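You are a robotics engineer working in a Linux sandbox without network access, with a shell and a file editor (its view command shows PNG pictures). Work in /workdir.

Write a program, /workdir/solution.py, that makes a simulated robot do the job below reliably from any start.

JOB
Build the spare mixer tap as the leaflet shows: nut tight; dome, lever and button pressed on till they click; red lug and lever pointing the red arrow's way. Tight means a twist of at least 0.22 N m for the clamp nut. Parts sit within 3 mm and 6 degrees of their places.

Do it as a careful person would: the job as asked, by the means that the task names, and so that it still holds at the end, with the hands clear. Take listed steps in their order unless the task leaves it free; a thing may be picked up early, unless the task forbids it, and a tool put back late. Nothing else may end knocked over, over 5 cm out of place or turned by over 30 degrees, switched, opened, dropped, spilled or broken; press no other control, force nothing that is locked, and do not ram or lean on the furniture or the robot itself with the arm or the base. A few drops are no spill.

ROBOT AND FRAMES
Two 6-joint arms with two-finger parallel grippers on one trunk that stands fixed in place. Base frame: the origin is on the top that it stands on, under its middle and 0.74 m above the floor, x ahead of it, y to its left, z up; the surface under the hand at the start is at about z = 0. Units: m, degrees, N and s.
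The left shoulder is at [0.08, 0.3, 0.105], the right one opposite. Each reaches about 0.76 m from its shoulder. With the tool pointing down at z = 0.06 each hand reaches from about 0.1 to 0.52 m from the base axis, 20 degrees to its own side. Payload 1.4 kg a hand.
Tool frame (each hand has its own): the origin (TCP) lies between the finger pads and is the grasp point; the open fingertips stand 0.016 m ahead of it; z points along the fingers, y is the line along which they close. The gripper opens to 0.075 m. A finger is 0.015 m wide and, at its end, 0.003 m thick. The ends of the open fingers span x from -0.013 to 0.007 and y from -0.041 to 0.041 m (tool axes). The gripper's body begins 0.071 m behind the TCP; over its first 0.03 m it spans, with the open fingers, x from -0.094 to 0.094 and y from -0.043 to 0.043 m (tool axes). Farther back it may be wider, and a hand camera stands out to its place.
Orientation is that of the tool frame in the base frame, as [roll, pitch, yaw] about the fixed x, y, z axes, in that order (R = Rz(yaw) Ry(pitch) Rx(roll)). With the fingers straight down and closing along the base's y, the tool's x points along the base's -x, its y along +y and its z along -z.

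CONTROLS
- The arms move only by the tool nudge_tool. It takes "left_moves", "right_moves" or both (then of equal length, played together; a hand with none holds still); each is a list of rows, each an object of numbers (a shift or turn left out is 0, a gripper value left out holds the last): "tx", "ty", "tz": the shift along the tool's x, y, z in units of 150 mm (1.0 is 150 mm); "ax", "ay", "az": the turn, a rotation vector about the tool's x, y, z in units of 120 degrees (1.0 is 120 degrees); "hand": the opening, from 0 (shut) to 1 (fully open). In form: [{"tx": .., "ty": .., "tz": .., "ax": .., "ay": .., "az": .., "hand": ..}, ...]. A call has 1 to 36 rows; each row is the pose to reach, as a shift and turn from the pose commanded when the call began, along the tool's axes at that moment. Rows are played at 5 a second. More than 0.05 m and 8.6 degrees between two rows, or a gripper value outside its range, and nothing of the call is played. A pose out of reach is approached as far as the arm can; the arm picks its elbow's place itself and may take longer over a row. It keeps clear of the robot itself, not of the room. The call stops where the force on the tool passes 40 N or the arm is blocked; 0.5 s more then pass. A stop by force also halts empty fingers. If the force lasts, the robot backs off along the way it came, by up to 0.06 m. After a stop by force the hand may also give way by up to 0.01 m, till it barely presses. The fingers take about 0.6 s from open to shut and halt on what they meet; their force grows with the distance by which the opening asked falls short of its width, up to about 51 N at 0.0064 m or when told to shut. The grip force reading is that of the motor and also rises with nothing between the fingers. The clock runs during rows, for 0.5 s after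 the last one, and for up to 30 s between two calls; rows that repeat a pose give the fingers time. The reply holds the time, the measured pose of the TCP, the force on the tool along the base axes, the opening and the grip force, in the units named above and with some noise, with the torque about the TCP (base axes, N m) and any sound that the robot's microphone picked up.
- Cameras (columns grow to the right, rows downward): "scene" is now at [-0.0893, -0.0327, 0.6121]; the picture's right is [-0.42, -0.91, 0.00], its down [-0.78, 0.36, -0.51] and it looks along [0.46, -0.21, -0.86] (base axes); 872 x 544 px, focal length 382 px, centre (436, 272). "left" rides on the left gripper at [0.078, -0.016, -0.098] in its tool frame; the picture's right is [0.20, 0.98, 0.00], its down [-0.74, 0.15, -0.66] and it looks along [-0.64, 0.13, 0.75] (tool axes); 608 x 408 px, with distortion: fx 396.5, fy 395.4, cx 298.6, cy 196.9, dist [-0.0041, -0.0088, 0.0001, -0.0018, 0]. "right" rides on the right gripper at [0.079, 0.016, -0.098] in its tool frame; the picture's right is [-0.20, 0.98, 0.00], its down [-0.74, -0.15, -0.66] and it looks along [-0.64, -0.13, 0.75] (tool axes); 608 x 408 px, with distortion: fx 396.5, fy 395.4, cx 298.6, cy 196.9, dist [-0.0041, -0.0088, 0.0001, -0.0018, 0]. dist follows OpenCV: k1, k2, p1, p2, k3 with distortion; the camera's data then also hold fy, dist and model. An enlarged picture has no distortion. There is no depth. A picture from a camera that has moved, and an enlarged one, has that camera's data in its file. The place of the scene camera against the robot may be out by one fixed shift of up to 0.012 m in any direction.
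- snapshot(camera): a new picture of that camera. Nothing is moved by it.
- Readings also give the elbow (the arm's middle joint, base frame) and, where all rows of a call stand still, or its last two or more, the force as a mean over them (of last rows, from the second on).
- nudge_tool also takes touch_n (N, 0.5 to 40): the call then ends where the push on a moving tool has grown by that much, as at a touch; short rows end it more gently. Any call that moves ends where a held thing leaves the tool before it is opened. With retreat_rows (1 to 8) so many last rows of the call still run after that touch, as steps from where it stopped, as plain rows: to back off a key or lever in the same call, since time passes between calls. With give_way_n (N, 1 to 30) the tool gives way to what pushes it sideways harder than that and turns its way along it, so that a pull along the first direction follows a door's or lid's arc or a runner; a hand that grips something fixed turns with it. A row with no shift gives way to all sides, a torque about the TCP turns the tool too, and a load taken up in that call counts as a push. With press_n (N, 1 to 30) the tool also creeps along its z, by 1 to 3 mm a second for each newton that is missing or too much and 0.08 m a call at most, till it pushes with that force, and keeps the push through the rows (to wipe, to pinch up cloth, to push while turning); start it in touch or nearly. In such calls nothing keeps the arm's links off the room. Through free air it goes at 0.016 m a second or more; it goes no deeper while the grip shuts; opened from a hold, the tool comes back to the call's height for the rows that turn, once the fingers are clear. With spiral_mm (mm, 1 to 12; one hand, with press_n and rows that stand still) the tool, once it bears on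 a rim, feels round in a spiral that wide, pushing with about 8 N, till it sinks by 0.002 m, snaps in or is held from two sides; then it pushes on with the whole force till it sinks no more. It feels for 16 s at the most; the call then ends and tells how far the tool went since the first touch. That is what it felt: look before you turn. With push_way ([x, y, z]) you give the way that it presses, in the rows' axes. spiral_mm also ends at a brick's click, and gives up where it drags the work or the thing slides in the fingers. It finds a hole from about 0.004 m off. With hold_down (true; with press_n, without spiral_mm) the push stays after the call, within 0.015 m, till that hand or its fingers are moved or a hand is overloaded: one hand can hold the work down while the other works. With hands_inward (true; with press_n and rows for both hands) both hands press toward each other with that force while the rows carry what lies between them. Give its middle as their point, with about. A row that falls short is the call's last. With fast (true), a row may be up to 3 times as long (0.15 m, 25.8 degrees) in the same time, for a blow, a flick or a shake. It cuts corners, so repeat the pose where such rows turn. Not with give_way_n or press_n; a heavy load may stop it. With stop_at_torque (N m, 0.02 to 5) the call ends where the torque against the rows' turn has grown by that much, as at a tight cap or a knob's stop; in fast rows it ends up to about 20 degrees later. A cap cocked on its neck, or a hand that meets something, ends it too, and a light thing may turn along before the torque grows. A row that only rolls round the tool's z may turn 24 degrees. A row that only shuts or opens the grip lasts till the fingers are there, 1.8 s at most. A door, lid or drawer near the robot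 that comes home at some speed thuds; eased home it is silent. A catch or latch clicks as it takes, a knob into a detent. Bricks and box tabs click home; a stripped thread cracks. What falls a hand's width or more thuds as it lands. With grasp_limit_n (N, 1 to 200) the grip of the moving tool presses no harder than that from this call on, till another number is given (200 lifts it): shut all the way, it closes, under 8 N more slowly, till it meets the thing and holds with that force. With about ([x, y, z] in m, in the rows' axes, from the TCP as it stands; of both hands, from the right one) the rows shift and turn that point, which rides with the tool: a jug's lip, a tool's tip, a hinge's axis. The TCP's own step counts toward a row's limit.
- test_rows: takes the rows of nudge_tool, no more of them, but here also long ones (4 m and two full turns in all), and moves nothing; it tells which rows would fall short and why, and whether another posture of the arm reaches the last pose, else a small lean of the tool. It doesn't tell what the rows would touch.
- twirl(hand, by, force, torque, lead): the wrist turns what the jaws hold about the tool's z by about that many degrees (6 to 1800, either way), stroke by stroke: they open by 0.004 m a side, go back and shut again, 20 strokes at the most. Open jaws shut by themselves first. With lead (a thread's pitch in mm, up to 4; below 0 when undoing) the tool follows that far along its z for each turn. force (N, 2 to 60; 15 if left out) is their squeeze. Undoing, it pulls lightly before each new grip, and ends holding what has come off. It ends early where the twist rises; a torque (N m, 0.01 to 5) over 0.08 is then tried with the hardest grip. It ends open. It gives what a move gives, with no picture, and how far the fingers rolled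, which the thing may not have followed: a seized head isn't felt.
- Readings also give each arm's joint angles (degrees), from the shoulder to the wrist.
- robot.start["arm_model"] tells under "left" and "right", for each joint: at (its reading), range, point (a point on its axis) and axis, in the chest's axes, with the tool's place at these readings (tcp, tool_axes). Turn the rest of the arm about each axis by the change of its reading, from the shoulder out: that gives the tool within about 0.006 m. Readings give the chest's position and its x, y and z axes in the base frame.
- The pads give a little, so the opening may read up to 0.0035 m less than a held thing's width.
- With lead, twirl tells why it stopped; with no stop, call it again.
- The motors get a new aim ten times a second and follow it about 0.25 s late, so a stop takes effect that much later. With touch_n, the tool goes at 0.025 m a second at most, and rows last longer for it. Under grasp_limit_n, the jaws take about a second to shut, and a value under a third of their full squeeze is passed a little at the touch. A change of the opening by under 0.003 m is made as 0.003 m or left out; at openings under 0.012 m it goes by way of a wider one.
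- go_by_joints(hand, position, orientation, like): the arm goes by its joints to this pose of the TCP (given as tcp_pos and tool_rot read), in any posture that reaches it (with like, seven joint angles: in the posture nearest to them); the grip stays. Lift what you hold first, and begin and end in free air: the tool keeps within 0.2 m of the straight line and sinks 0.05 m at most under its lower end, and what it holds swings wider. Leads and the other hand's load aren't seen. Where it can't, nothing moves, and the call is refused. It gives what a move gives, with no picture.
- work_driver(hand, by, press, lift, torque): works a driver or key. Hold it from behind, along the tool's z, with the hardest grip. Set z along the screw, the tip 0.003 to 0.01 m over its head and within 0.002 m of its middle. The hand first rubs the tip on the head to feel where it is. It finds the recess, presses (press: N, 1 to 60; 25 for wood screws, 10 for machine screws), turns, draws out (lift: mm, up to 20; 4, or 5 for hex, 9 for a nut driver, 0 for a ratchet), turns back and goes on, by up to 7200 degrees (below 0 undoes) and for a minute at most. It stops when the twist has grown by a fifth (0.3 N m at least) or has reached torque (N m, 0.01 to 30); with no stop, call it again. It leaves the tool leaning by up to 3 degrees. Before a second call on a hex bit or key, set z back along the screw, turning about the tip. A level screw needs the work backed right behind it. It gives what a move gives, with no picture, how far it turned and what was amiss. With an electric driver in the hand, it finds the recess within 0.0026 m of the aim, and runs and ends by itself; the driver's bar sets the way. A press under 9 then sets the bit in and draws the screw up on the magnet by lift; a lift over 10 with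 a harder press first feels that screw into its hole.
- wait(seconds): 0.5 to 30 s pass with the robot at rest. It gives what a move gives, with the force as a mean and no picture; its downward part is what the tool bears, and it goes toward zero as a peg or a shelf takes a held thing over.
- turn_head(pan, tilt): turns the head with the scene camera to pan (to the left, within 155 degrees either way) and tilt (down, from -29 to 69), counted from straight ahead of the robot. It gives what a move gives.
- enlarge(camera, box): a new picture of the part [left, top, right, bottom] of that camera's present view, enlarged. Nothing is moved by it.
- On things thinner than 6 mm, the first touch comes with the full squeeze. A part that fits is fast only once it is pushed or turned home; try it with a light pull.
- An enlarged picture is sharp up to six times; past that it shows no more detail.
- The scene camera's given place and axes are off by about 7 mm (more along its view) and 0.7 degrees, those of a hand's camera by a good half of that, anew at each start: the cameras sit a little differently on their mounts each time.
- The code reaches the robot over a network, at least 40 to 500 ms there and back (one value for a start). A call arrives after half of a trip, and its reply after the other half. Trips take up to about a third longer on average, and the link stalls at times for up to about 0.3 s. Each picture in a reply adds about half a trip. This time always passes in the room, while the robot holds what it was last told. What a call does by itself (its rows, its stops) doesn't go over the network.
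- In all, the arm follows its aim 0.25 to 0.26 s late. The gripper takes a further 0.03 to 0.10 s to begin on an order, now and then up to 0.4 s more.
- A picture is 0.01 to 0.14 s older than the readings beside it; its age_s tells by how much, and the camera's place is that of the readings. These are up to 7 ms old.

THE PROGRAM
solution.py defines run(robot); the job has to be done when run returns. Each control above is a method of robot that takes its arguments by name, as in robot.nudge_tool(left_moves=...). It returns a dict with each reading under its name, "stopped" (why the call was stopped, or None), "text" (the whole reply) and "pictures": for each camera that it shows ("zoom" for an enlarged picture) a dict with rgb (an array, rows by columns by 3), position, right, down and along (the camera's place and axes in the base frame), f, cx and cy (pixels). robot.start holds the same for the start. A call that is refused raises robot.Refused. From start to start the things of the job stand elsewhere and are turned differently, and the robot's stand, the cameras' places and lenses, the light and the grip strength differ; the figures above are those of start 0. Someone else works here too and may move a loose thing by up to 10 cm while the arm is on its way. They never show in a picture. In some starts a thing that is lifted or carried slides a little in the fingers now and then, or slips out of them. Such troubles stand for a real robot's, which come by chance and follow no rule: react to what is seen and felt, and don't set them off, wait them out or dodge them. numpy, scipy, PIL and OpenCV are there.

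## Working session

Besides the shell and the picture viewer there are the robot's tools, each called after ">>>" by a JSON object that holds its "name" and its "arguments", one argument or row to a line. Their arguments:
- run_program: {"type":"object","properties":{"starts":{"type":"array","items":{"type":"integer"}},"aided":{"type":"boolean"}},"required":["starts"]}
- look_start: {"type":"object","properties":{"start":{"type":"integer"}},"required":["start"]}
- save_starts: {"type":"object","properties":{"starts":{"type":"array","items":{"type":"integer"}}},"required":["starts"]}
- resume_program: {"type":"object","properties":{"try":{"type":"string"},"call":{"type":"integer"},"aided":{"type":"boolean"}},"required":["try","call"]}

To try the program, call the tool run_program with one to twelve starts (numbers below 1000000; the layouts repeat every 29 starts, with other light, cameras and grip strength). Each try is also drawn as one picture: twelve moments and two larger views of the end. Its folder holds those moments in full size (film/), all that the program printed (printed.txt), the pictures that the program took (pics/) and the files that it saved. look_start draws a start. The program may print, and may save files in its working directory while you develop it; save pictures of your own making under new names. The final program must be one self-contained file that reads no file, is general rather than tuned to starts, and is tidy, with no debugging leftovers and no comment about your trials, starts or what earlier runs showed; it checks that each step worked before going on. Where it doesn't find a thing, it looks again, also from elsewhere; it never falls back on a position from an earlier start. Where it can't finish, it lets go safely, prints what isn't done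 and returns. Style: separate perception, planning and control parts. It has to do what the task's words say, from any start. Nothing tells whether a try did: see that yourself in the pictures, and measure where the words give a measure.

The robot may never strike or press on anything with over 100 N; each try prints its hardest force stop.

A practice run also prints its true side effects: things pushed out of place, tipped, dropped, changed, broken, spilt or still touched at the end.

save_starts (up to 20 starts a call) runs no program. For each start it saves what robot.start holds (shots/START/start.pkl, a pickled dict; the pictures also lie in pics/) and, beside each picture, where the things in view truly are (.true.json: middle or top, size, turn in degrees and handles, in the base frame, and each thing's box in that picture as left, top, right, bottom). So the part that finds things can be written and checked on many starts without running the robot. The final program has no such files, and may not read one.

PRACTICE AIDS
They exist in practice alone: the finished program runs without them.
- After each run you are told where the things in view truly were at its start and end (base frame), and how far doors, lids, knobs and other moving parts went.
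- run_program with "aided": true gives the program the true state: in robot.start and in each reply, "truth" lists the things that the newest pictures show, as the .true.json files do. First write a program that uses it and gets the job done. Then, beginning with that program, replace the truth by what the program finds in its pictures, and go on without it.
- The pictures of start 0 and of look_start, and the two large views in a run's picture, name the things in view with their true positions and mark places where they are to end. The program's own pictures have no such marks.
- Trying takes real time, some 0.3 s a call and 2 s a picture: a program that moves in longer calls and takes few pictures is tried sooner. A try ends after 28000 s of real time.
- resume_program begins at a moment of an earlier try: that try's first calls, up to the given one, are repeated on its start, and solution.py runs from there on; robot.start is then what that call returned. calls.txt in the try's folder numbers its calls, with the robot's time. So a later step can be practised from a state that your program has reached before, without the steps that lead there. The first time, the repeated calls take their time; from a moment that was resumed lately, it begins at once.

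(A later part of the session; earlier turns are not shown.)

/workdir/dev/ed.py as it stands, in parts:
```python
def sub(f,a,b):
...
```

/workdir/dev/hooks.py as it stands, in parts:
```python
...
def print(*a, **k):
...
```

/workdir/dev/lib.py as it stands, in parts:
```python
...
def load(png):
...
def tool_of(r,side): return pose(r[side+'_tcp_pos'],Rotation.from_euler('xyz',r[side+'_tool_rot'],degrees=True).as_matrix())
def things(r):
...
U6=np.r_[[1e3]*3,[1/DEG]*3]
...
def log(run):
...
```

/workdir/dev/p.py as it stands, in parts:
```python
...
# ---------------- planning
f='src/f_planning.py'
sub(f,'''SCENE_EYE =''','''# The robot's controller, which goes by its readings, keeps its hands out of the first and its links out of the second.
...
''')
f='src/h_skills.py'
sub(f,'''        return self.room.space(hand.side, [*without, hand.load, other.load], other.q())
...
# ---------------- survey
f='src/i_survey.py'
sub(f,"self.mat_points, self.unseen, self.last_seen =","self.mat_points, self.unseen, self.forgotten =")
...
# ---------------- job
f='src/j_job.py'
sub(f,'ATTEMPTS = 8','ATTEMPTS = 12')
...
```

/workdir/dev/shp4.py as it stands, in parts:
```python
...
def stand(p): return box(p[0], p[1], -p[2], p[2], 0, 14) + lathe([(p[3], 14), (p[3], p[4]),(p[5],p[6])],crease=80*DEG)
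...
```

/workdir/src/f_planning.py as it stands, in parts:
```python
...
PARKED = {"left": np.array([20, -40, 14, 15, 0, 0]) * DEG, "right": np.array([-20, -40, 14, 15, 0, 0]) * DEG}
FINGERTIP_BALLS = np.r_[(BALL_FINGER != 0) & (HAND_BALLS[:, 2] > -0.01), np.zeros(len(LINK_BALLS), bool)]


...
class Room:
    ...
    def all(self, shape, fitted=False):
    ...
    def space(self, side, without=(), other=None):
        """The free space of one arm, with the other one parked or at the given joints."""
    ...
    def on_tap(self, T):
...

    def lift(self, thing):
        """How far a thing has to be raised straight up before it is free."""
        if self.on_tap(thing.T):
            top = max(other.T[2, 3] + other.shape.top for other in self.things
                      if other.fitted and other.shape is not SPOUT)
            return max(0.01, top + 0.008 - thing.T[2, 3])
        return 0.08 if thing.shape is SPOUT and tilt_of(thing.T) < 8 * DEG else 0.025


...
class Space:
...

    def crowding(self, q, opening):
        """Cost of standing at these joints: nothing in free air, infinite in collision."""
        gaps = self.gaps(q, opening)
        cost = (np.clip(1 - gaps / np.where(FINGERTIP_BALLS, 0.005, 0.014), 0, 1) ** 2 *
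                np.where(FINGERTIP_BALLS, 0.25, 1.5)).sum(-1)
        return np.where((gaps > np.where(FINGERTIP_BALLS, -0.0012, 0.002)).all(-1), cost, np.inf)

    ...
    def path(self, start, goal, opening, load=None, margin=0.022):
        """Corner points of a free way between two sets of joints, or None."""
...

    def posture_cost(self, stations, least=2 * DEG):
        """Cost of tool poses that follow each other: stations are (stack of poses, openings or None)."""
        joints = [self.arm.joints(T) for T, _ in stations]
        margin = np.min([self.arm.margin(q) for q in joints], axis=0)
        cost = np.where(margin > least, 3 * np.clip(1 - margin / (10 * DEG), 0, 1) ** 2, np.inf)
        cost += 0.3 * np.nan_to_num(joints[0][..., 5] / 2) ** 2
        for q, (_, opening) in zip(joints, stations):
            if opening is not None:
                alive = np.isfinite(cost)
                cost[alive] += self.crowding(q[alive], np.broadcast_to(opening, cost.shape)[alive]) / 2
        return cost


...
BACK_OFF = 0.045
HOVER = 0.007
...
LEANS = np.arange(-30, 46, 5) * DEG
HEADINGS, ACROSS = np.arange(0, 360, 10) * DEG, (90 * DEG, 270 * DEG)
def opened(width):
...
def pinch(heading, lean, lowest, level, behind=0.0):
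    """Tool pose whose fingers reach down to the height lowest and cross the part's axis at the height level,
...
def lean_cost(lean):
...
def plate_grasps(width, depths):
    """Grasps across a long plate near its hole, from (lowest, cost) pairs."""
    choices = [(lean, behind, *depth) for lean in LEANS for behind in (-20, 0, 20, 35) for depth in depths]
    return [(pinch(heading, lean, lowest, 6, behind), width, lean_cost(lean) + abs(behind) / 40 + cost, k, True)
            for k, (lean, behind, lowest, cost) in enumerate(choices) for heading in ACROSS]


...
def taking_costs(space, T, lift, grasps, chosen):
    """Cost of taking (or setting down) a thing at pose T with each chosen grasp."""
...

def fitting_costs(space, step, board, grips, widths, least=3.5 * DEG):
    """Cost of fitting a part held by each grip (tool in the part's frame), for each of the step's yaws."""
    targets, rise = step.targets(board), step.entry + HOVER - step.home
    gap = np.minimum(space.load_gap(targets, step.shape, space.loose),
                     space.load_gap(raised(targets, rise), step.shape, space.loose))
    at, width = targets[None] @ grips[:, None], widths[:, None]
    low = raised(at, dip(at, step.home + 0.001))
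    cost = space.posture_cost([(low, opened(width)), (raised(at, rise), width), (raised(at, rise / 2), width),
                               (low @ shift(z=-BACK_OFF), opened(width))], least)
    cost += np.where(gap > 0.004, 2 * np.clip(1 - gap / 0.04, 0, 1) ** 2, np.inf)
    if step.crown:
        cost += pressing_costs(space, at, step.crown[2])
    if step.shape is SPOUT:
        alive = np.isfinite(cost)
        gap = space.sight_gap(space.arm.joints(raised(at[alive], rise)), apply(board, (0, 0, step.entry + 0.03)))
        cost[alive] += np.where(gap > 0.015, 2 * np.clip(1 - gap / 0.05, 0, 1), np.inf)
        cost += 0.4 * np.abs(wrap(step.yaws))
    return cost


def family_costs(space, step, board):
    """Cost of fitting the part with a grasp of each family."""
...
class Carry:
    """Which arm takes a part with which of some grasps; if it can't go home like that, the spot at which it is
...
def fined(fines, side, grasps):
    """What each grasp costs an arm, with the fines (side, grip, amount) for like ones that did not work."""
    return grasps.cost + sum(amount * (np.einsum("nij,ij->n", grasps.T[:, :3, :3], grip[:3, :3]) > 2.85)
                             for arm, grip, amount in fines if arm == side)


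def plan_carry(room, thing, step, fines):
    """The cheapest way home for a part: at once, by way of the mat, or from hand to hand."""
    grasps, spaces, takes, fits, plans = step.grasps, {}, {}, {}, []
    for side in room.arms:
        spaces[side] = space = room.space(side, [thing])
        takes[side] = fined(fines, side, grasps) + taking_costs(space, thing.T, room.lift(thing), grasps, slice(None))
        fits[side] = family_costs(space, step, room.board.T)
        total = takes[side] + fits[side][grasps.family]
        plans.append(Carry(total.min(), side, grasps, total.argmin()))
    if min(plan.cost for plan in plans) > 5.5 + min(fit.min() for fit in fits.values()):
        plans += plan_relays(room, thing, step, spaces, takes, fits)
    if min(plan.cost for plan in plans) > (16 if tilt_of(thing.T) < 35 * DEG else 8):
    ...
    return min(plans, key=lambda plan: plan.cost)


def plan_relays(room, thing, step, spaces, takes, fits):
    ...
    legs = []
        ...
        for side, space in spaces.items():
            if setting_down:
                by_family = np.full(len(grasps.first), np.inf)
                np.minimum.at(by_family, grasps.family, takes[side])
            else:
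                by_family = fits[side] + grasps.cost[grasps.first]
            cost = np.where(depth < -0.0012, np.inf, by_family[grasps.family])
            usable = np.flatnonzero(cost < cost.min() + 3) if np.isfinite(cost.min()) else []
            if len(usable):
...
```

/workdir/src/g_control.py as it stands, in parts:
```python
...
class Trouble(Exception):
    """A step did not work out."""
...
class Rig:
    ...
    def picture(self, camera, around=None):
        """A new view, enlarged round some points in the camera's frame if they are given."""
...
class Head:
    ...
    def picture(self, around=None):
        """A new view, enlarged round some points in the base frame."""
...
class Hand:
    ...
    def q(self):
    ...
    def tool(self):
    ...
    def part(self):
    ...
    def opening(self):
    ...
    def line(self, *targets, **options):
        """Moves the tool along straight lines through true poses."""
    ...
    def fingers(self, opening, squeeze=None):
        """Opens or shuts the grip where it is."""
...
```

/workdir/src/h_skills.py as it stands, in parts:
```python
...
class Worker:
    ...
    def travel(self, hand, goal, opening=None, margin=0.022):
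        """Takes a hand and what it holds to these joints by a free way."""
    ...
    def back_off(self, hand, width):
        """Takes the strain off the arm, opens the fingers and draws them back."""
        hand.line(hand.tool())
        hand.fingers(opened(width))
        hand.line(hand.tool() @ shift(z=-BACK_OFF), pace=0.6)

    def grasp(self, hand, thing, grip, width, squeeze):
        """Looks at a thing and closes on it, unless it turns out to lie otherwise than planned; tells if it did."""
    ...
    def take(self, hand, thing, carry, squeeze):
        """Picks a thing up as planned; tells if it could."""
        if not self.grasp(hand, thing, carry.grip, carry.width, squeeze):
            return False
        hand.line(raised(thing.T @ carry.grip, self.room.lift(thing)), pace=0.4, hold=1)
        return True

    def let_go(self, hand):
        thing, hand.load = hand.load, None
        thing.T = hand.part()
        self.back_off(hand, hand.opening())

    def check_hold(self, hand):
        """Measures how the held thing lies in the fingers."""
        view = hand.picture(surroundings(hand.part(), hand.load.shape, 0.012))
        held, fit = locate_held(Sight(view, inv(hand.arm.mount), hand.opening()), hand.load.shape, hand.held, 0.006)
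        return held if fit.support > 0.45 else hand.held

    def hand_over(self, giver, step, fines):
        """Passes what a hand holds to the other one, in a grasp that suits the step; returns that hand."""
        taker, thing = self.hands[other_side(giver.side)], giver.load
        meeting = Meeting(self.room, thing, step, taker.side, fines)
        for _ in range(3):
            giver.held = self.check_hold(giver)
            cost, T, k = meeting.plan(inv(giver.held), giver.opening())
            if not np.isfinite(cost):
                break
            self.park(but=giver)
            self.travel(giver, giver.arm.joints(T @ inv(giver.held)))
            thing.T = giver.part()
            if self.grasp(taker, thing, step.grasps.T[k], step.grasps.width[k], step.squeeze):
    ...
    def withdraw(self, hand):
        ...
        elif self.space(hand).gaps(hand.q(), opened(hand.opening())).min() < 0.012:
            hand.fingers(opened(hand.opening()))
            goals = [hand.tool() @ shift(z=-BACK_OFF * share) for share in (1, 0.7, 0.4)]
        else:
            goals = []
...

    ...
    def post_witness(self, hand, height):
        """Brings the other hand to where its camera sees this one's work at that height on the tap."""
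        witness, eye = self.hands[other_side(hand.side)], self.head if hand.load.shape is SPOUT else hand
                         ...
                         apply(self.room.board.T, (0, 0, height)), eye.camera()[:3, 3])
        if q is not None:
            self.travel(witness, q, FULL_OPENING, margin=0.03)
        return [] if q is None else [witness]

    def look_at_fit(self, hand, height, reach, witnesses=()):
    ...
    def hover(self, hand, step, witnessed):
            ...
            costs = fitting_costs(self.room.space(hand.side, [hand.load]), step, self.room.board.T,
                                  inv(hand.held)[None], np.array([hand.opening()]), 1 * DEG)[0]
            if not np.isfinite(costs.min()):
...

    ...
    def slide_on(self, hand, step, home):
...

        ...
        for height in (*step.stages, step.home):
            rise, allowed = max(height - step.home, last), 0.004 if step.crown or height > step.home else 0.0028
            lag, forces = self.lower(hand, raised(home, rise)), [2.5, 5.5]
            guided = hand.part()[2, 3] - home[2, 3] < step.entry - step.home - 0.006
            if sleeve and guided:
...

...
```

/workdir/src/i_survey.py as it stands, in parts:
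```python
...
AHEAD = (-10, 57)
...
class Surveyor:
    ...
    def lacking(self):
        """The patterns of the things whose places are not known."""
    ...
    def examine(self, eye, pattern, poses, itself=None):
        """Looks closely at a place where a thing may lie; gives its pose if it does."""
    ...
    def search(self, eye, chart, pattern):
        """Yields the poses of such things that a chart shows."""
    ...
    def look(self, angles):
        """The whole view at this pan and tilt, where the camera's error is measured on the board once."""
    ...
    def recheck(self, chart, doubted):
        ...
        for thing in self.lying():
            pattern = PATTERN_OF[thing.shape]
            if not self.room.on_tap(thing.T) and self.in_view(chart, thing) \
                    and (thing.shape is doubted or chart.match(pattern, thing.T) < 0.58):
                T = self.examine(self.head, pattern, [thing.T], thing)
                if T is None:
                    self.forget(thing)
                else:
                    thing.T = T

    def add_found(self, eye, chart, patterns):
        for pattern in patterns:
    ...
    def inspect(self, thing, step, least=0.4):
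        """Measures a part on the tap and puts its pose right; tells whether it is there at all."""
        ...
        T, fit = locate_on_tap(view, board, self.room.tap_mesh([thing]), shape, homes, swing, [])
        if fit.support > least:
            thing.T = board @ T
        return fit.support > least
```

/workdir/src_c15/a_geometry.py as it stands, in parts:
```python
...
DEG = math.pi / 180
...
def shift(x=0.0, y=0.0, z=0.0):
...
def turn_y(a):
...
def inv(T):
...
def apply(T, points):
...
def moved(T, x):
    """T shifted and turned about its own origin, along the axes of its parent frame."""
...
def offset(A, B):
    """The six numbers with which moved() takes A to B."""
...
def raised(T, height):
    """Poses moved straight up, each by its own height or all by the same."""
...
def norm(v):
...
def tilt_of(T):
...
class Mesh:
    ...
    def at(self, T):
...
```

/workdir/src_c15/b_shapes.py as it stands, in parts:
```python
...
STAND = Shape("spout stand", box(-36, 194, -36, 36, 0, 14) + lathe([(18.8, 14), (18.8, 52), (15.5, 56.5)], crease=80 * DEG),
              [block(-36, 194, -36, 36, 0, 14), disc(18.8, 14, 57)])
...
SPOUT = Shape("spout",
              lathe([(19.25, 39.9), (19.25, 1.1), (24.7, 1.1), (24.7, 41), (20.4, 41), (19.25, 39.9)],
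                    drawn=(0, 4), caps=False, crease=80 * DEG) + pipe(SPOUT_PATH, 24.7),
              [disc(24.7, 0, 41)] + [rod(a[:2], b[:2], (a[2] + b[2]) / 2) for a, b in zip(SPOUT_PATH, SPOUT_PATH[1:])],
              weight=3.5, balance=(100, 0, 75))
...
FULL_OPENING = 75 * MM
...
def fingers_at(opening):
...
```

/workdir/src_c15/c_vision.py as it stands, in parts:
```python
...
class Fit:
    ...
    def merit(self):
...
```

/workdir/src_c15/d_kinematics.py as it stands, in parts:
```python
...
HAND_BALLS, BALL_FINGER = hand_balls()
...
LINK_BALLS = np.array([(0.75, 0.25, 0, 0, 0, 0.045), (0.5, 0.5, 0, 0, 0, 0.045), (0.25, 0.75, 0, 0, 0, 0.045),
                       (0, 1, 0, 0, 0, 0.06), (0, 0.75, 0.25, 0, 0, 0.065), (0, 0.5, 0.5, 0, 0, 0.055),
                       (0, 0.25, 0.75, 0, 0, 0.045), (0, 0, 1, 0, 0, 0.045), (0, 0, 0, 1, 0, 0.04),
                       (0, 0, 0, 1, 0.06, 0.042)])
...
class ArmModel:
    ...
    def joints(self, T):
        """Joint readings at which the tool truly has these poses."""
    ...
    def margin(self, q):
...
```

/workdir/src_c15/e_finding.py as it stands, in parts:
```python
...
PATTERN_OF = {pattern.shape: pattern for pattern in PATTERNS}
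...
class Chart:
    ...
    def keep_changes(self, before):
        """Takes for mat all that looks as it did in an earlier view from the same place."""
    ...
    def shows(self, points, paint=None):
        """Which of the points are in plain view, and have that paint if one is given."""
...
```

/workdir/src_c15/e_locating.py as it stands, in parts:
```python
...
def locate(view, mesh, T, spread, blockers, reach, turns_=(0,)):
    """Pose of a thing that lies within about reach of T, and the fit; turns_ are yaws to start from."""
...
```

```bash
cd /workdir; tail -5 runs/039_start125/printed.txt | cut -c1-300; sed -n 144,149p runs/039_start125/calls.txt | cut -c1-200; cd dev; cat > lift.py <<'E'
from lib import *
import glob,re
for d in sorted(glob.glob('../runs/03[5-9]_*')):
    try: L=pickle.load(open(d+'/log.pkl','rb'))
    except Exception: continue
    txt=open(d+'/out.txt').read()
    m=re.search(r'== \[(\d+) \d+s\] spout \[ *(\S+) +(\S+) +(\S+) *\] (\w+) (\S+)',txt)
    if not m: continue
    n0,side=int(m[1]),m[5]
    ks=[i for i,e in enumerate(L) if e['n']>n0 and e['args'].get('grasp_limit_n')]
    if not ks: continue
    k=ks[0];a,b=L[k],L[k+1]
    Ta,Tb=tool_of(a['r'],side),tool_of(b['r'],side)
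    o=offset(raised(Ta,.08),Tb)*U6
    tr=re.search(r'\[%d \d+s\] fingers.*\n.*travel miss \[(.*?)\]'%a['n'],txt)
    print(d[-12:],side[0],m[6],'lift miss',o.round(1),'F',np.array(b['r'][side+'_force']).round(1),'M',np.array(b['r'][side+'_moment']).round(2),'tr',tr and np.array(tr[1].split(),float)[:3].round(0))
E
python lift.py
```

```text
done 10 78 feel gask True | 103 feel deck True | 168 spout cannot be fitted as it is held. | 309 clamp nut is not where it was. | 567 The tap is built.
144 224.9 s nudge_tool
145 226.0 s nudge_tool
146 228.7 s nudge_tool
147 232.6 s nudge_tool
148 236.5 s nudge_tool
149 236.6 s enlarge
037_start101 r 0.3 lift miss [ 0.3 -1.9 -1.4 -0.3  0.5 -0.2] F [-0.6 -0.5 -4.2] M [0.03 0.03 0.  ] tr [-1. -0.  3.]
037_start102 r 0.9 lift miss [  1.9  -0.2 -57.    0.1  -0.2  -0.2] F [-0.3 -0.2 -3.8] M [-0.07 -0.02 -0.01] tr [-1.  1.  0.]
037_start104 r 2.0 lift miss [ -1.4   1.2 -55.9   0.4  -0.1   0.2] F [ 0.8  0.5 -3.2] M [ 0.03 -0.05 -0.02] tr [-0.  2.  2.]
037_start105 r 1.8 lift miss [-0.1 -1.9 -1.9 -0.1  0.2  0.1] F [-0.8  0.8 -3.5] M [ 0.08 -0.03  0.03] tr [-0.  2.  1.]
037_start106 r 1.0 lift miss [ -0.3  -1.  -54.5  -0.4  -0.1   0.2] F [ 0.5 -1.1 -4.2] M [-0.04 -0.01  0.03] tr [ 2. -1. -0.]
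037_start107 r 0.6 lift miss [-0.2 -1.2  0.3 -0.4  0.  -0.2] F [ 0.2  0.7 -4.8] M [-0.02 -0.01 -0.01] tr [-0.  0.  2.]
037_start108 r 1.2 lift miss [ -1.    0.6 -55.8   0.4   1.   -0.1] F [-0.2 -0.5 -3.9] M [0.03 0.03 0.03] tr [ 1.  0. -0.]
037_start109 r 4.7 lift miss [ -2.    1.5 -56.9   0.3   0.9  -0.3] F [ 0.3  0.4 -2.7] M [ 0.   -0.11 -0.01] tr [ 0. -1.  1.]
037_start110 r 1.1 lift miss [ 1.3 -2.7  0.7 -0.2  0.2  0. ] F [ 0.5  0.2 -4.1] M [ 0.    0.02 -0.02] tr [1. 0. 4.]
037_start111 r 2.8 lift miss [ -2.4  -1.3 -58.6   0.4   1.   -0.1] F [-0.2  0.9 -3.9] M [-0.13  0.05  0.04] tr [ 3. -1.  8.]
/037_start95 r 0.9 lift miss [-0.5 -2.4 -1.1 -0.1  0.  -0.2] F [-0.1 -0.6 -2.7] M [-0.04 -0.03  0.  ] tr [-1.  1. -0.]
038_start103 l 0.6 lift miss [  2.    0.  -55.1  -0.1  -0.2  -0.1] F [-0.8 -0.1 -3.9] M [-0.04 -0.04 -0.02] tr [2. 2. 1.]
038_start112 r 0.9 lift miss [ -1.4   0.7 -59.9  -0.2   0.6   0.3] F [-0.5  1.  -3.9] M [-0.04 -0.01  0.04] tr [-0.  1.  0.]
038_start113 r 1.0 lift miss [  0.7   0.9 -55.5   0.3   0.3  -0.1] F [-1.5 -0.9 -4.5] M [ 0.03 -0.04 -0.01] tr [-0.  2. -3.]
038_start114 r 1.2 lift miss [  1.4  -0.6 -55.9  -0.1  -0.4   0.2] F [-0.2  0.7 -3.9] M [ 0.01 -0.02  0.01] tr [-1.  1.  4.]
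038_start115 r 1.1 lift miss [ 0.1 -1.1 -2.  -0.3  0.5 -0.1] F [ 0.  -0.4 -3.9] M [ 0.01 -0.01  0.01] tr [0. 0. 1.]
038_start116 r 1.0 lift miss [  0.3   0.1 -54.8  -0.2  -0.3   0. ] F [-0.6  1.2 -2.9] M [-0.05 -0.02  0.  ] tr [-2.  2. -2.]
038_start117 r 4.0 lift miss [  0.6  -1.1 -57.8   0.1   0.3   0.1] F [-1.2 -0.4 -3.9] M [ 0.01  0.01 -0.01] tr [-1.  1.  6.]
038_start118 l 1.7 lift miss [  0.8   0.7 -55.3   0.3   0.    0.2] F [ 1.8 -2.9 -2.7] M [0.04 0.02 0.02] tr [-1.  2. -1.]
038_start119 r 1.9 lift miss [ -1.7   0.9 -56.6   0.1   0.3   0.2] F [ 0.4 -0.1 -4.2] M [0.03 0.   0.  ] tr [-2.  0.  2.]
038_start120 r 3.2 lift miss [  0.1   0.4 -55.3   0.2   0.3  -0.3] F [ 0.1  0.1 -4.5] M [0.   0.   0.01] tr [ 1.  0. -1.]
038_start121 r 1.3 lift miss [ 0.8  0.7  0.2 -0.2 -0.3 -0. ] F [-0.3  0.  -3. ] M [-0.03  0.   -0.03] tr [-2. -0.  4.]
038_start122 r 1.3 lift miss [ -0.1  -0.7 -55.2  -0.4  -0.2  -0.1] F [-4.2  3.3 -3.9] M [ 0.02 -0.01 -0.03] tr [-1.  2.  0.]
039_start123 r 1.6 lift miss [  0.9   0.7 -56.1   0.1  -0.   -0.2] F [-0.2 -0.2 -3.4] M [0.01 0.02 0.  ] tr [-3.  2.  4.]
039_start124 r 0.9 lift miss [ 1.2 -0.4  0.8 -0.  -0.4  0.2] F [-1.1 -1.  -4.6] M [ 0.02 -0.05 -0.01] tr [ 1. -0.  2.]
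039_start125 r 0.2 lift miss [-3.3  1.8 -6.9  0.3  1.5  0.3] F [-1.1 -0.1 -5.6] M [-0.11 -0.07 -0.02] tr [ 27. -10.  -7.]
039_start126 r 0.5 lift miss [  1.    1.1 -54.3  -0.1  -0.2   0. ] F [-0.2  0.3 -3.7] M [-0.05 -0.03  0.01] tr [0. 0. 1.]
039_start127 r 0.2 lift miss [ 1.8 -1.4 -1.5 -0.7 -0.1  0.4] F [-0.1  0.1 -3.4] M [-0.03  0.04  0.02] tr [-1.  1.  1.]
039_start129 r 4.8 lift miss [  1.5   0.3 -55.7   0.2  -0.1  -0.2] F [-1.  -1.5 -3.9] M [ 0.   -0.07 -0.01] tr [-0. -0. -0.]
039_start130 r 0.3 lift miss [-0.9 -2.  -0.3 -0.6  0.3  0.4] F [ 2.6  1.1 -3.2] M [-0.01 -0.05 -0.03] tr [-1.  0.  3.]
039_start131 r 0.9 lift miss [  2.5  -0.3 -54.6  -0.   -0.1   0.1] F [-0.9  0.8 -3.6] M [ 0.01 -0.03  0.01] tr [3. 1. 3.]
039_start132 l 0.6 lift miss [  1.9   0.8 -55.1   0.2  -0.6  -0.1] F [ 0.   0.6 -3.3] M [ 0.04 -0.05 -0.03] tr [1. 1. 2.]
039_start133 r 2.0 lift miss [  0.3   0.6 -55.2   0.2   0.3   0.1] F [-1.7  0.1 -3.4] M [ 0.05 -0.07 -0.01] tr [-1. -0.  0.]
039_start141 r 0.9 lift miss [ 0.9 -2.6 -1.1 -0.6  0.6 -0.1] F [-0.4  0.3 -3.9] M [0.01 0.   0.  ] tr [ 1. -2.  4.]
```

```bash
cd /workdir; cp -r src src_c16; grep -n "def merit" -B2 -A8 src/c_vision.py; grep -n "^def dip" -A8 src/*.py; python - <<'E'
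import json,glob
for st in range(29):
    for f in glob.glob(f'/workdir/shots/{st}/pics/000_scene.true.json'):
        th=json.load(open(f))['things']
        s=[t for t in th if t['name']=='swivel spout'];b=[t for t in th if t['name']=='spout stand']
        if s and s[0]['tilt']<5: print(st,s[0]['tilt'],s[0]['yaw'],b and b[0]['yaw'],end=' | ')
E
cat dev/hooks.py | head -120
```

```text
124-        return hit * cell, hit / whole
125-
126:    def merit(self):
127-        return math.prod(self.coverage()) * self.support
128-
129-    def _linearise(self):
130-        things = self.scene(self.x)
131-        traces = [Trace(view, mesh, T, self.blockers[view] if isinstance(self.blockers, dict) else self.blockers)
132-                  for view, mesh, T in things]
133-        columns = []
134-        for step in np.eye(len(self.x)) * 1e-5:
src/d_kinematics.py:125:def dip(T, level):
src/d_kinematics.py-126-    """How far the fingertips of tools at these poses reach below a level."""
src/d_kinematics.py-127-    tips = np.array([(FINGER_SECTIONS[-1][1], 0, FINGER_SECTIONS[-1][0]), (FINGER_FRONT, 0, FINGER_SECTIONS[-1][0])])
src/d_kinematics.py-128-    return np.maximum(level - carried(T, tips * MM)[..., 2].min(-1), 0)
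src/d_kinematics.py-129-
src/d_kinematics.py-130-
src/d_kinematics.py-131-class ArmModel:
src/d_kinematics.py-132-    """One arm as it truly stands: its base, joint zeros and camera mount differ from what it reports."""
src/d_kinematics.py-133-
5 2 21.0 -69.0 | 8 2 0.0 -90.0 | 9 2 4.0 -86.0 | 11 2 -2.0 -92.0 | 14 2 10.0 -80.0 | 18 2 -24.0 -114.0 | 20 2 -3.0 -93.0 | 23 2 0.0 -91.0 | 25 2 -7.0 [] | 28 2 -21.0 -111.0 | 

# ---------------- development hooks ----------------
import pickle, base64, zlib, traceback, time
np.set_printoptions(precision=2, suppress=True, linewidth=200)
LOG = []; CALLS = [0]; NOTES = []
OUT = open('out.txt', 'w'); _print = print
def print(*a, **k):
    _print(*a, file=OUT); OUT.flush()
    t = ' '.join(map(str, a))
    if t.startswith(('Trying again', 'While', 'Stopped', 'The tap is')): NOTES.append('%d %s' % (CALLS[0], t.replace('Trying again, as the ', '').replace('Trying again, as ', '')))
SHAPES = {s.name: s for s in (BOARD, GASKET, PLATE, SPOUT, RING, CARTRIDGE, NUT, DOME, LEVER, BUTTON, STAND, LEAFLET, REST)}
U6 = np.r_[[1e3] * 3, [1 / DEG] * 3]
_call = Rig.call
def _logged(self, name, **a):
    r = _call(self, name, **a); CALLS[0] += 1
    e = {k: v for k, v in r.items() if k != 'pictures'}
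    LOG.append(dict(n=CALLS[0], name=name, args=a, r=e))
    for c, p in r.get('pictures', {}).items():
        q = dict(p); q['rgb'] = cv2.imencode('.png', p['rgb'])[1]; LOG[-1]['pic'] = q
    x = [l for l in r['text'].split('\n') if l and not l.startswith(('left_', 'right_', 'chest', 'head', 'time', 'right joints', 'left joints', 'truth'))]
    if r['stopped'] or (x and name not in ('snapshot', 'enlarge')): print('  [%d %.1f] %s %s' % (CALLS[0], r['time_s'], r['stopped'], ' | '.join(x)[:300]))
    if self.readings['time_s'] > LIMIT: raise RuntimeError('dev time limit')
    return r
LIMIT = 1400
Rig.call = _logged
_pic = Hand.picture
def _picture(self, around=None):
    v = _pic(self, around); v.n = CALLS[0]
    LOG[-1].update(C=v.T, side=self.side, mount=self.arm.mount, q=self.q(), opening=self.opening(), world=world_of(WORKER[0]))
    return v
Hand.picture = _picture
WORKER = [None]
def world_of(w):
    return dict(things=[(t.shape.name, t.T, t.fitted) for t in w.room.things],
                loads={s: (w.room.things.index(h.load), h.held) for s, h in w.hands.items() if h.load in w.room.things})
def draw_fit(tag, *fits):
    view = fits[0].scene(fits[0].x)[0][0]; im = view.rgb.copy()
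    for f in fits:
        for t, hits in zip(getattr(f, 'traces', []), getattr(f, 'hits', [])):
            for p, h in zip(t.uv, hits):
                cv2.circle(im, (int(p[0] * 8), int(p[1] * 8)), 9, (0, 255, 255) if h else (255, 0, 255), -1, cv2.LINE_AA, 3)
    cv2.putText(im, '%d %s %s' % (CALLS[0], tag, ' '.join('%.2f' % f.support for f in fits)), (4, 18), 0, .6, (255, 255, 0), 2)
    cv2.imwrite('fit_%03d_%s.jpg' % (CALLS[0], tag), im[:, :, ::-1])
def wrap_fn(name, after):
    f = globals()[name]
    def g(*a, **k):
        r = f(*a, **k); after(r, *a, **k); return r
    globals()[name] = g
def wrap_method(cls, name, after=None, before=None):
    f = getattr(cls, name)
    def g(*a, **k):
        if before: before(*a, **k)
        r = f(*a, **k)
        if after: after(r, *a, **k)
        return r
    setattr(cls, name, g)
def now(): return '[%d %.0fs]' % (CALLS[0], WORKER[0].rig.readings['time_s'])
wrap_fn('sight_board', lambda r, *a: (print(now(), 'board', '%.2f' % r[1].support, r[1].count, r[1].x * U6), draw_fit('board', r[1])))
wrap_fn('best_front', lambda r, v, p, *a: (print(now(), 'front', p.shape.name, '%.2f' % r[1].support, r[1].count, r[0][:3, 3] * 1e3, '%.0f %.0f' % (yaw_of(r[0]) / DEG, tilt_of(r[0]) / DEG), r[1].x * U6), draw_fit('front', r[1])))
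wrap_fn('identify',lambda r,v,p,*a:(print(now(),'IDENT',p.shape.name,'%.2f'%r[1].support,r[1].count,r[0][:3,3]*1e3,'t%.0f'%(tilt_of(r[0])/DEG)),draw_fit('ident',r[1])) if a[-1] else None)
wrap_fn('find_mount', lambda r, told, views: print(now(), 'mount %.2f' % r[1].support, offset(told, r[0]) * U6))
def save_state(w, tag):
    sv = JOB[0].surveyor
    st = dict(calls=CALLS[0], world=world_of(w), lost=[t.lost for t in w.room.things], room={k: v for k, v in w.room.__dict__.items() if k not in ('things', 'board', 'arms')},
              walls=w.room.walls, mat=w.room.mat, head={k: v for k, v in w.head.__dict__.items() if k != 'rig'}, done=JOB[0].done,
              surveyor=dict(mat_points=sv.mat_points, cells=sv.cells,odds=sv.odds),
              lenses={k: dict(v.__dict__, rgb=None, _slopes=None) for k, v in w.rig.lenses.items()},
              hands={s: ({k: v for k, v in h.__dict__.items() if k not in ('rig', 'arm', 'load')}, h.arm.__dict__) for s, h in w.hands.items()})
    pickle.dump(st, open('state_%03d_%s.pkl' % (CALLS[0], tag.replace(' ', '_')), 'wb'))
def load_state(w, blob):
    st = pickle.loads(zlib.decompress(base64.b64decode(blob))); CALLS[0] = st['calls']
    w.room.things = [Thing(SHAPES[n], T, f) for n, T, f in st['world']['things']]
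    for t, l in zip(w.room.things, st['lost']): t.lost = l
    w.room.__dict__.update(st['room']); w.room.board = w.room.all(BOARD, True)[0]
    JOB[0].surveyor.__dict__.update(st['surveyor']); JOB[0].done = st['done']
    for k, d in st['lenses'].items():
        w.rig.lenses[k] = object.__new__(View); w.rig.lenses[k].__dict__.update(d)
    w.head.__dict__.update(st['head'])
    for s, (h, a) in st['hands'].items():
        w.hands[s].__dict__.update(h); w.hands[s].arm.__dict__.update(a)
    for s, (i, h) in st['world']['loads'].items(): w.hands[s].load, w.hands[s].held = w.room.things[i], h
TRUE_SHAPES = {'mixer tap body': BOARD, 'deck gasket': GASKET, 'deck plate': PLATE, 'swivel spout': SPOUT, 'bearing ring': RING, 'tap cartridge': CARTRIDGE, 'clamp nut': NUT, 'dome cover': DOME, 'steel lever': LEVER, 'lever button': BUTTON, 'spout stand': STAND, 'leaflet': LEAFLET, 'plate rest': REST}
def truths(r):
    t = r.get('truth', []); return t['things'] if isinstance(t, dict) else t
def thing_of(t):
    sh = TRUE_SHAPES[t['name']]; yaw = t['yaw'] * DEG
    R = turn_z(yaw if sh in (STAND, REST) else yaw + 90 * DEG if sh is LEAFLET else yaw - 90 * DEG)
    mid = sh.middle
    if sh is SPOUT:
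        mid = np.array([.0855, 0, .063]); R = R @ (turn_y(t['tilt'] * DEG) if t['tilt'] < 60 else turn_x(90 * DEG))
    T = pose(t['centre']) @ R @ pose(-mid)
    if sh is not SPOUT and t['tilt'] < 3: T[2, 3] = t['foot_top_z'][0]
    return Thing(sh, T)
def show_truth(w, name=None):
    r = w.rig.call('snapshot', camera='scene')
    for t in truths(r):
        if t['name'] in TRUE_SHAPES and (name is None or TRUE_SHAPES[t['name']].name == name): print('   truth', t['name'], t['centre'], t['yaw'], t['tilt'], t['foot_top_z'], {k: v for k, v in t.items() if k not in ('name', 'centre', 'yaw', 'tilt', 'foot_top_z', 'box', 'size')})
def state(h, tag=''):
    print('  ', now(), tag, 'miss', offset(h.arm.tool(h.goal), h.tool()) * U6, 'F', h.reading('force'), 'M', h.reading('moment'), 'op %.1f' % (h.opening() * 1e3), h.reading('gripper_force'))
JOB=[None]
def dev_main(robot, body):
    if STATE:
        dummy = dict(rgb=np.zeros((4, 4, 3), np.uint8), f=1, cx=1, cy=1, right=(1, 0, 0), down=(0, 1, 0), along=(0, 0, 1), position=(0, 0, 0))
        robot.start['pictures'] = {k: dummy for k in ('left', 'right', 'scene')}
    job = JOB[0] = Job(robot); w = WORKER[0] = job.worker
    if STATE:
        load_state(w, STATE)
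    try: body(job)
    except Exception: traceback.print_exc(file=OUT); NOTES.append('EXC ' + traceback.format_exc()[-120:])
    pickle.dump(LOG, open('log.pkl', 'wb'))
    OUT.close()
    _print('done', job.done, ' | '.join(NOTES)[:700])

_watch = Head.picture
def _watched(self, around=None):
    v = _watch(self, around); v.n = CALLS[0]; w = WORKER[0]
    LOG[-1].update(C=v.T, side='scene', world=world_of(w), tools={s: (h.tool(), h.opening()) for s, h in w.hands.items()}, qs={s: h.q() for s, h in w.hands.items()})
    return v
Head.picture = _watched
```

```bash
cd /workdir; cat > dev/p17a.py <<'E'
import sys; sys.path.insert(0,'dev')
from ed import *
P,S,V,J='src/f_planning.py','src/h_skills.py','src/i_survey.py','src/j_job.py'
# gaps
sub(P,'''    def crowding(self, q, opening):
        """Cost of standing at these joints: nothing in free air, infinite in collision."""
        gaps = self.gaps(q, opening)
        cost = (np.clip(1 - gaps / np.where(FINGERTIP_BALLS, 0.005, 0.014), 0, 1) ** 2 *
                np.where(FINGERTIP_BALLS, 0.25, 1.5)).sum(-1)
''','''    def crowding(self, q, opening, give):
        """Cost of standing at these joints: nothing in free air, infinite within a margin of a collision; give is
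        taken off that margin."""
        gaps = self.gaps(q, opening) + give
        cost = (np.clip(1 - gaps / np.where(FINGERTIP_BALLS, 0.005, 0.014), 0, 1) ** 2 *
                np.where(FINGERTIP_BALLS, 0.25, 1.5)).sum(-1)
        cost += 6 * np.clip(1 - gaps[..., BULK_BALLS].min(-1) / 0.007, 0, 1) ** 2
''')
sub(P,'''FINGERTIP_BALLS = np.r_[(BALL_FINGER != 0) & (HAND_BALLS[:, 2] > -0.01), np.zeros(len(LINK_BALLS), bool)]
''','''BULK_BALLS = np.r_[BALL_FINGER == 0, np.ones(len(LINK_BALLS), bool)]
FINGERTIP_BALLS = ~BULK_BALLS & np.r_[HAND_BALLS[:, 2] > -0.01, np.zeros(len(LINK_BALLS), bool)]
''')
sub(P,'def posture_cost(self, stations, least=2 * DEG):','def posture_cost(self, stations, least=2 * DEG, give=0.0):')
sub(P,'self.crowding(q[alive], np.broadcast_to(opening, cost.shape)[alive]) / 2','self.crowding(q[alive], np.broadcast_to(opening, cost.shape)[alive], give) / 2')
sub(P,'''def fitting_costs(space, step, board, grips, widths, least=3.5 * DEG):
    """Cost of fitting a part held by each grip (tool in the part's frame), for each of the step's yaws."""
    targets, rise = step.targets(board), step.entry + HOVER - step.home
''','''def fitting_costs(space, step, board, grips, widths, measured=False):
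    """Cost of fitting a part held by each grip (tool in the part's frame), for each of the step's yaws. A grip that
    has been measured needs less margin than one that is only planned."""
    least, give, back = (1 * DEG, 0.003, 0.6 * BACK_OFF) if measured else (3.5 * DEG, 0.0, BACK_OFF)
    targets, rise = step.targets(board), step.entry + HOVER - step.home
''')
sub(P,'(low @ shift(z=-BACK_OFF), opened(width))], least)','(low @ shift(z=-back), opened(width))], least, give)')
sub(S,'np.array([hand.opening()]), 1 * DEG)[0]','np.array([hand.opening()]), measured=True)[0]')
sub(S,'''        """Takes the strain off the arm, opens the fingers and draws them back."""
        hand.line(hand.tool())
        hand.fingers(opened(width))
        hand.line(hand.tool() @ shift(z=-BACK_OFF), pace=0.6)
''','''        """Takes the strain off the arm, opens the fingers and draws them back as far as is in reach."""
        hand.line(hand.tool())
        hand.fingers(opened(width))
        goals = hand.tool() @ np.array([shift(z=-BACK_OFF * share) for share in (1, 0.8, 0.6, 0.4)])
        hand.line(goals[np.argmax(hand.arm.margin(hand.arm.joints(goals)) > 0)], pace=0.6)
''')
sub(S,'''            hand.fingers(opened(hand.opening()))
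            goals = [hand.tool() @ shift(z=-BACK_OFF * share) for share in (1, 0.7, 0.4)]
''','''            hand.fingers(opened(hand.opening()))
            goals = [hand.tool() @ shift(z=-BACK_OFF * share) for share in (1, 0.7, 0.4)]
''')
# fines
sub(P,'''    return grasps.cost + sum(amount * (np.einsum("nij,ij->n", grasps.T[:, :3, :3], grip[:3, :3]) > 2.85)
                             for arm, grip, amount in fines if arm == side)
''','''    def likeness_(grip):
        angle = np.arccos(np.clip(np.einsum("nij,ij->n", grasps.T[:, :3, :3], grip[:3, :3]) / 2 - 0.5, -1, 1))
        away = np.linalg.norm(grasps.T[:, :3, 3] - grip[:3, 3], axis=1)
        return np.clip(1 - np.hypot(angle / (35 * DEG), away / 0.08), 0, 1)

    return grasps.cost + sum(1.5 * amount * likeness_(grip) for arm, grip, amount in fines if arm == side)
''')
sub(P,'''    grasps, spaces, takes, fits, plans = step.grasps, {}, {}, {}, []
    for side in room.arms:
        spaces[side] = space = room.space(side, [thing])
        takes[side] = fined(fines, side, grasps) + taking_costs(space, thing.T, room.lift(thing), grasps, slice(None))
        fits[side] = family_costs(space, step, room.board.T)
        total = takes[side] + fits[side][grasps.family]
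        plans.append(Carry(total.min(), side, grasps, total.argmin()))
''','''    grasps, spaces, takes, fits, plans = step.grasps, {}, {}, {}, []
    for side in room.arms:
        spaces[side] = space = room.space(side, [thing])
        own, taking = fined(fines, side, grasps), taking_costs(space, thing.T, room.lift(thing), grasps, slice(None))
        takes[side], fits[side] = own + taking, own + family_costs(space, step, room.board.T)[grasps.family]
        plans.append(Carry((taking + fits[side]).min(), side, grasps, (taking + fits[side]).argmin()))
''')
sub(P,'''            if setting_down:
                by_family = np.full(len(grasps.first), np.inf)
                np.minimum.at(by_family, grasps.family, takes[side])
            else:
                by_family = fits[side] + grasps.cost[grasps.first]
            cost = np.where(depth < -0.0012, np.inf, by_family[grasps.family])
''','''            by_family = np.full(len(grasps.first), np.inf)
            np.minimum.at(by_family, grasps.family, takes[side])
            cost = np.where(depth < -0.0012, np.inf, by_family[grasps.family] if setting_down else fits[side])
''')
# plate grasps near the ends
sub(P,'''    """Grasps across a long plate near its hole, from (lowest, cost) pairs."""
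    choices = [(lean, behind, *depth) for lean in LEANS for behind in (-20, 0, 20, 35) for depth in depths]
    return [(pinch(heading, lean, lowest, 6, behind), width, lean_cost(lean) + abs(behind) / 40 + cost, k, True)
            for k, (lean, behind, lowest, cost) in enumerate(choices) for heading in ACROSS]
''','''    """Grasps across a long plate, from (lowest, cost) pairs; far from its hole it can only be moved."""
    choices = [(lean, behind, *depth) for lean in LEANS for behind in (-92, -70, -45, -20, 0, 20, 35, 55, 75, 95)
               for depth in depths]
    return [(pinch(heading, lean, lowest, 6, behind), width, lean_cost(lean) + abs(behind) / 40 + cost, k, abs(behind) < 40)
            for k, (lean, behind, lowest, cost) in enumerate(choices) for heading in ACROSS]
''')
# spout on its peg
sub(P,'''        return 0.08 if thing.shape is SPOUT and tilt_of(thing.T) < 8 * DEG else 0.025
''','''        return 0.08 if self.on_peg(thing) else 0.025
''')
sub(P,'''    def lift(self, thing):''','''    def on_peg(self, thing):
        return thing.shape is SPOUT and tilt_of(thing.T) < 8 * DEG and not self.on_tap(thing.T)

    def lift(self, thing):''')
sub(S,'''        """Picks a thing up as planned; tells if it could."""
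        if not self.grasp(hand, thing, carry.grip, carry.width, squeeze):
            return False
        hand.line(raised(thing.T @ carry.grip, self.room.lift(thing)), pace=0.4, hold=1)
        return True
''','''        """Picks a thing up as planned; tells if it could."""
        if not self.grasp(hand, thing, carry.grip, carry.width, squeeze):
            return False
        if self.room.on_peg(thing):
            self.draw_off_peg(hand, thing.T, carry.grip)
        else:
            hand.line(raised(thing.T @ carry.grip, self.room.lift(thing)), pace=0.4, hold=1)
        return True

    def draw_off_peg(self, hand, T, grip):
        """Levels the spout, which hangs askew on its peg, and lifts it off; where it binds and the stand comes
        along, both are set down again."""
        level, rise = T @ shift(z=0.02) @ turn_y(-2 * DEG) @ shift(z=-0.02) @ grip, self.room.lift(hand.load)
        hand.line(raised(level, 0.002), raised(level, rise), pace=0.3, hold=1)
        if any(self.hangs_on(hand, stand, rise) for stand in self.room.all(STAND)):
            hand.line(raised(level, 0.002), pace=0.25, hold=1)
            self.let_go(hand)
            raise Trouble("the stand came up with the spout")

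    def hangs_on(self, hand, stand, rise):
        """Whether the stand shows better at that rise than on the mat."""
        poses, merits = (stand.T, raised(stand.T, rise - 0.005)), np.zeros(2)
        for eye in (hand, self.head):
            view = eye.picture(np.vstack([apply(T, STAND.skin) for T in poses]))
            blockers = [(mesh, inv(view.T) @ T) for mesh, T in ((SPOUT.mesh, hand.part()),
                                                                (fingers_at(hand.opening()), hand.tool()))]
            merits += [locate(view, STAND.mesh, T, [0.005] * 3 + [0.04] * 3, blockers, 0.01)[1].merit() for T in poses]
        return merits[1] > 1.5 * merits[0]
''')
# witness
sub(S,'''        """Brings the other hand to where its camera sees this one's work at that height on the tap."""''',
'''        """Brings the other hand to where its camera sees this one's work at that height on the tap, if there is
        such a place; gives the second camera to look with."""''')
sub(S,'''        if q is not None:
            self.travel(witness, q, FULL_OPENING, margin=0.03)
        return [] if q is None else [witness]
''','''        if q is None:
            return [self.head] if eye is hand else []
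        self.travel(witness, q, FULL_OPENING, margin=0.03)
        return [witness]
''')
sub(S,'''            rise, allowed = max(height - step.home, last), 0.004 if step.crown or height > step.home else 0.0028
''','''            rise, allowed = max(height - step.home, last), 0.004 if step.crown or height > step.home else 0.0028
            allowed = min(allowed, max(0.001, step.entry - 0.0015 - step.home - rise))
''')
# on the tap
sub(V,'''        if fit.support > least:
            thing.T = board @ T
        return fit.support > least
''','''        shown = fit.support > least and T[2, 3] > homes[0][2, 3] - 0.003
        if shown:
            thing.T = board @ T
        return shown
''')
sub(V,'''        pattern = PATTERN_OF[thing.shape]
        if pattern in self.lacking() and self.inspect(thing, step, 0.6):
            self.room.things.append(thing)
        if pattern in self.lacking() and self.before is not None:
            chart = self.chart(self.look(AHEAD))
            chart.keep_changes(self.before)
            self.add_found(self.head, chart, [pattern])
        if pattern in self.lacking() and thing.T[2, 3] < 0.07:
            T = self.examine(self.head, pattern, [thing.T])
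''','''        pattern, last = PATTERN_OF[thing.shape], thing.T
        if pattern in self.lacking() and self.before is not None:
            chart = self.chart(self.look(AHEAD))
            chart.keep_changes(self.before)
            if self.inspect(thing, step, 0.6) and chart.shows(apply(thing.T, thing.shape.skin), "mat").mean() < 0.75:
                self.room.things.append(thing)
            else:
                self.add_found(self.head, chart, [pattern])
        if pattern in self.lacking() and last[2, 3] < 0.07:
            T = self.examine(self.head, pattern, [last])
''')
E
python dev/p17a.py; sed -n 120,200p dev/hooks.py | cut -c1-260
```

```text
Head.picture = _watched
wrap_fn('locate_held',lambda r,*a:(print(now(),'held %.2f'%r[1].support,r[1].count,r[1].x*U6),draw_fit('held',r[1])))
wrap_fn('locate_fit',lambda r,v,b,*a:print(now(),'tap',len(v),offset(b@shift(z=.13),r[0]@shift(z=.13))*U6,r[1] is not None))
wrap_fn('locate_tap',lambda r,v,*a:print(now(),'  tapfit %.2f'%r[1].support,r[1].count,r[1].x*U6))
def _tri(r,a,b,shape,held):
    r=r[0],r[2]
    print(now(),'TRI',shape.name,np.round(r[1].supports,2),r[1].count,r[1].x[:6]*U6,'depth %.2f'%(r[1].x[6]*1e3))
    if not hasattr(r[1],'traces'): return
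    ims=[]
    for k,(view,_,_) in enumerate(r[1].scene(r[1].x)):
        im=view.rgb.copy()
        for p,h in zip(r[1].traces[k].uv,r[1].hits[k]):cv2.circle(im,(int(p[0]*8),int(p[1]*8)),9,(0,255,255) if h else (255,0,255),-1,cv2.LINE_AA,3)
        ims.append(cv2.resize(im,(608,408)))
    cv2.imwrite('fit_%03d_tri.jpg'%CALLS[0],np.hstack(ims)[:,:,::-1])
wrap_fn('triangulate',_tri)
wrap_fn('witness_view',lambda r,*a:print(now(),'witness',None if r is None else r/DEG))
def _surveyed(r,s,*a):
    print('== survey',now(),'lack',[p.shape.name for p in s.lacking()],(s.odds>0).sum(),(s.odds>1).sum())
wrap_method(Surveyor,'survey',_surveyed)
wrap_method(Surveyor,'search_by_hand',_surveyed)
wrap_method(Surveyor,'forget',lambda r,s,t:print('   forget',t.shape.name,t.T[:3,3]*1e3))
wrap_method(Hand,'settle',lambda r,h,*a,**k:state(h,'settled'))
wrap_method(Hand,'fingers',lambda r,h,*a,**k:state(h,'fingers'))
def wrap_static(name,after):
    f=getattr(Worker,name)
    def g(*a,**k):
        r=f(*a,**k);after(r,*a,**k);return r
    setattr(Worker,name,staticmethod(g))
wrap_static('lower',lambda r,h,T,*a,**k:state(h,'lower to %.1f lag %.1f'%(T[2,3]*1e3,r*1e3)))
wrap_static('bear_down',lambda r,h,T,*a,**k:state(h,'bear %s at %.1f lag %.1f'%(np.array(a),T[2,3]*1e3,r*1e3)))
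wrap_static('feel_round',lambda r,h,T,*a,**k:(state(h,'feel %s off %s'%(r,offset(T,h.part())*U6)),NOTES.append('%d feel %s %s'%(CALLS[0],h.load.shape.name[:4],r))))
wrap_method(Hand,'through',lambda r,h,*a,**k:state(h,'travel'))
wrap_static('draw_tight',lambda r,h,*a,**k:state(h,'draw_tight %s'%r))
_follow=Hand.follow
def _followed(self,path,push=0.0,*a,**k):
    _follow(self,path,push,*a,**k)
    if np.linalg.norm((push+np.zeros(6))[:3])>5 or 'stop_at_torque' in k: state(self,'push %.0f'%np.linalg.norm(push[:3]))
Hand.follow=_followed

wrap_fn('locate_on_tap',lambda r,v,b,tap,sh,*a:(print(now(),'ontap',sh.name,'%.2f'%r[1].support,r[1].count,untwist(r[0])*U6),draw_fit('ontap',r[1])))
wrap_fn('plan_carry',lambda r,room,th,*a:print('==',now(),th.shape.name,th.T[:3,3]*1e3,r.side,'%.1f'%r.cost,'HANDED'*r.handed,None if r.spot is None else r.spot[:3,3]*1e3))
wrap_fn('best_spout_yaw',lambda r,*a:print('== spout yaw',r/DEG))
def _tr(w,name):
    if 'truth' in w.rig.readings:
        for t in truths(w.rig.readings):
            if t['name'] in TRUE_SHAPES and TRUE_SHAPES[t['name']].name==name: print('   truth', t['name'], t['centre'], t['yaw'], t['tilt'], t['foot_top_z'])
wrap_method(Surveyor,'inspect',lambda r,s,th,step,*a:_tr(s.worker,th.shape.name))
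wrap_method(Job,'mount',before=lambda j,step:save_state(j.worker,step.shape.name))
wrap_method(Worker,'tighten',before=lambda w,*a:save_state(w,'tighten'))
wrap_method(Worker,'swivel',before=lambda w,sp,st,yaw:print('== swivel',now(),yaw_of(inv(w.room.board.T)@sp.T)/DEG,'to',yaw/DEG))
wrap_method(Worker,'press_on_top',before=lambda w,*a:print('== press on top',now()))
def whole(job):
    try:
        if not STATE: job.prepare()
        job.build(); print('The tap is built.')
    except Trouble as trouble: job.give_up(trouble)

def _seated(home,w,h,step,home0):
    print('   BIAS',step.shape.name,'felt',offset(home0,h.part())*U6)
wrap_method(Worker,'slide_on',_seated)
```

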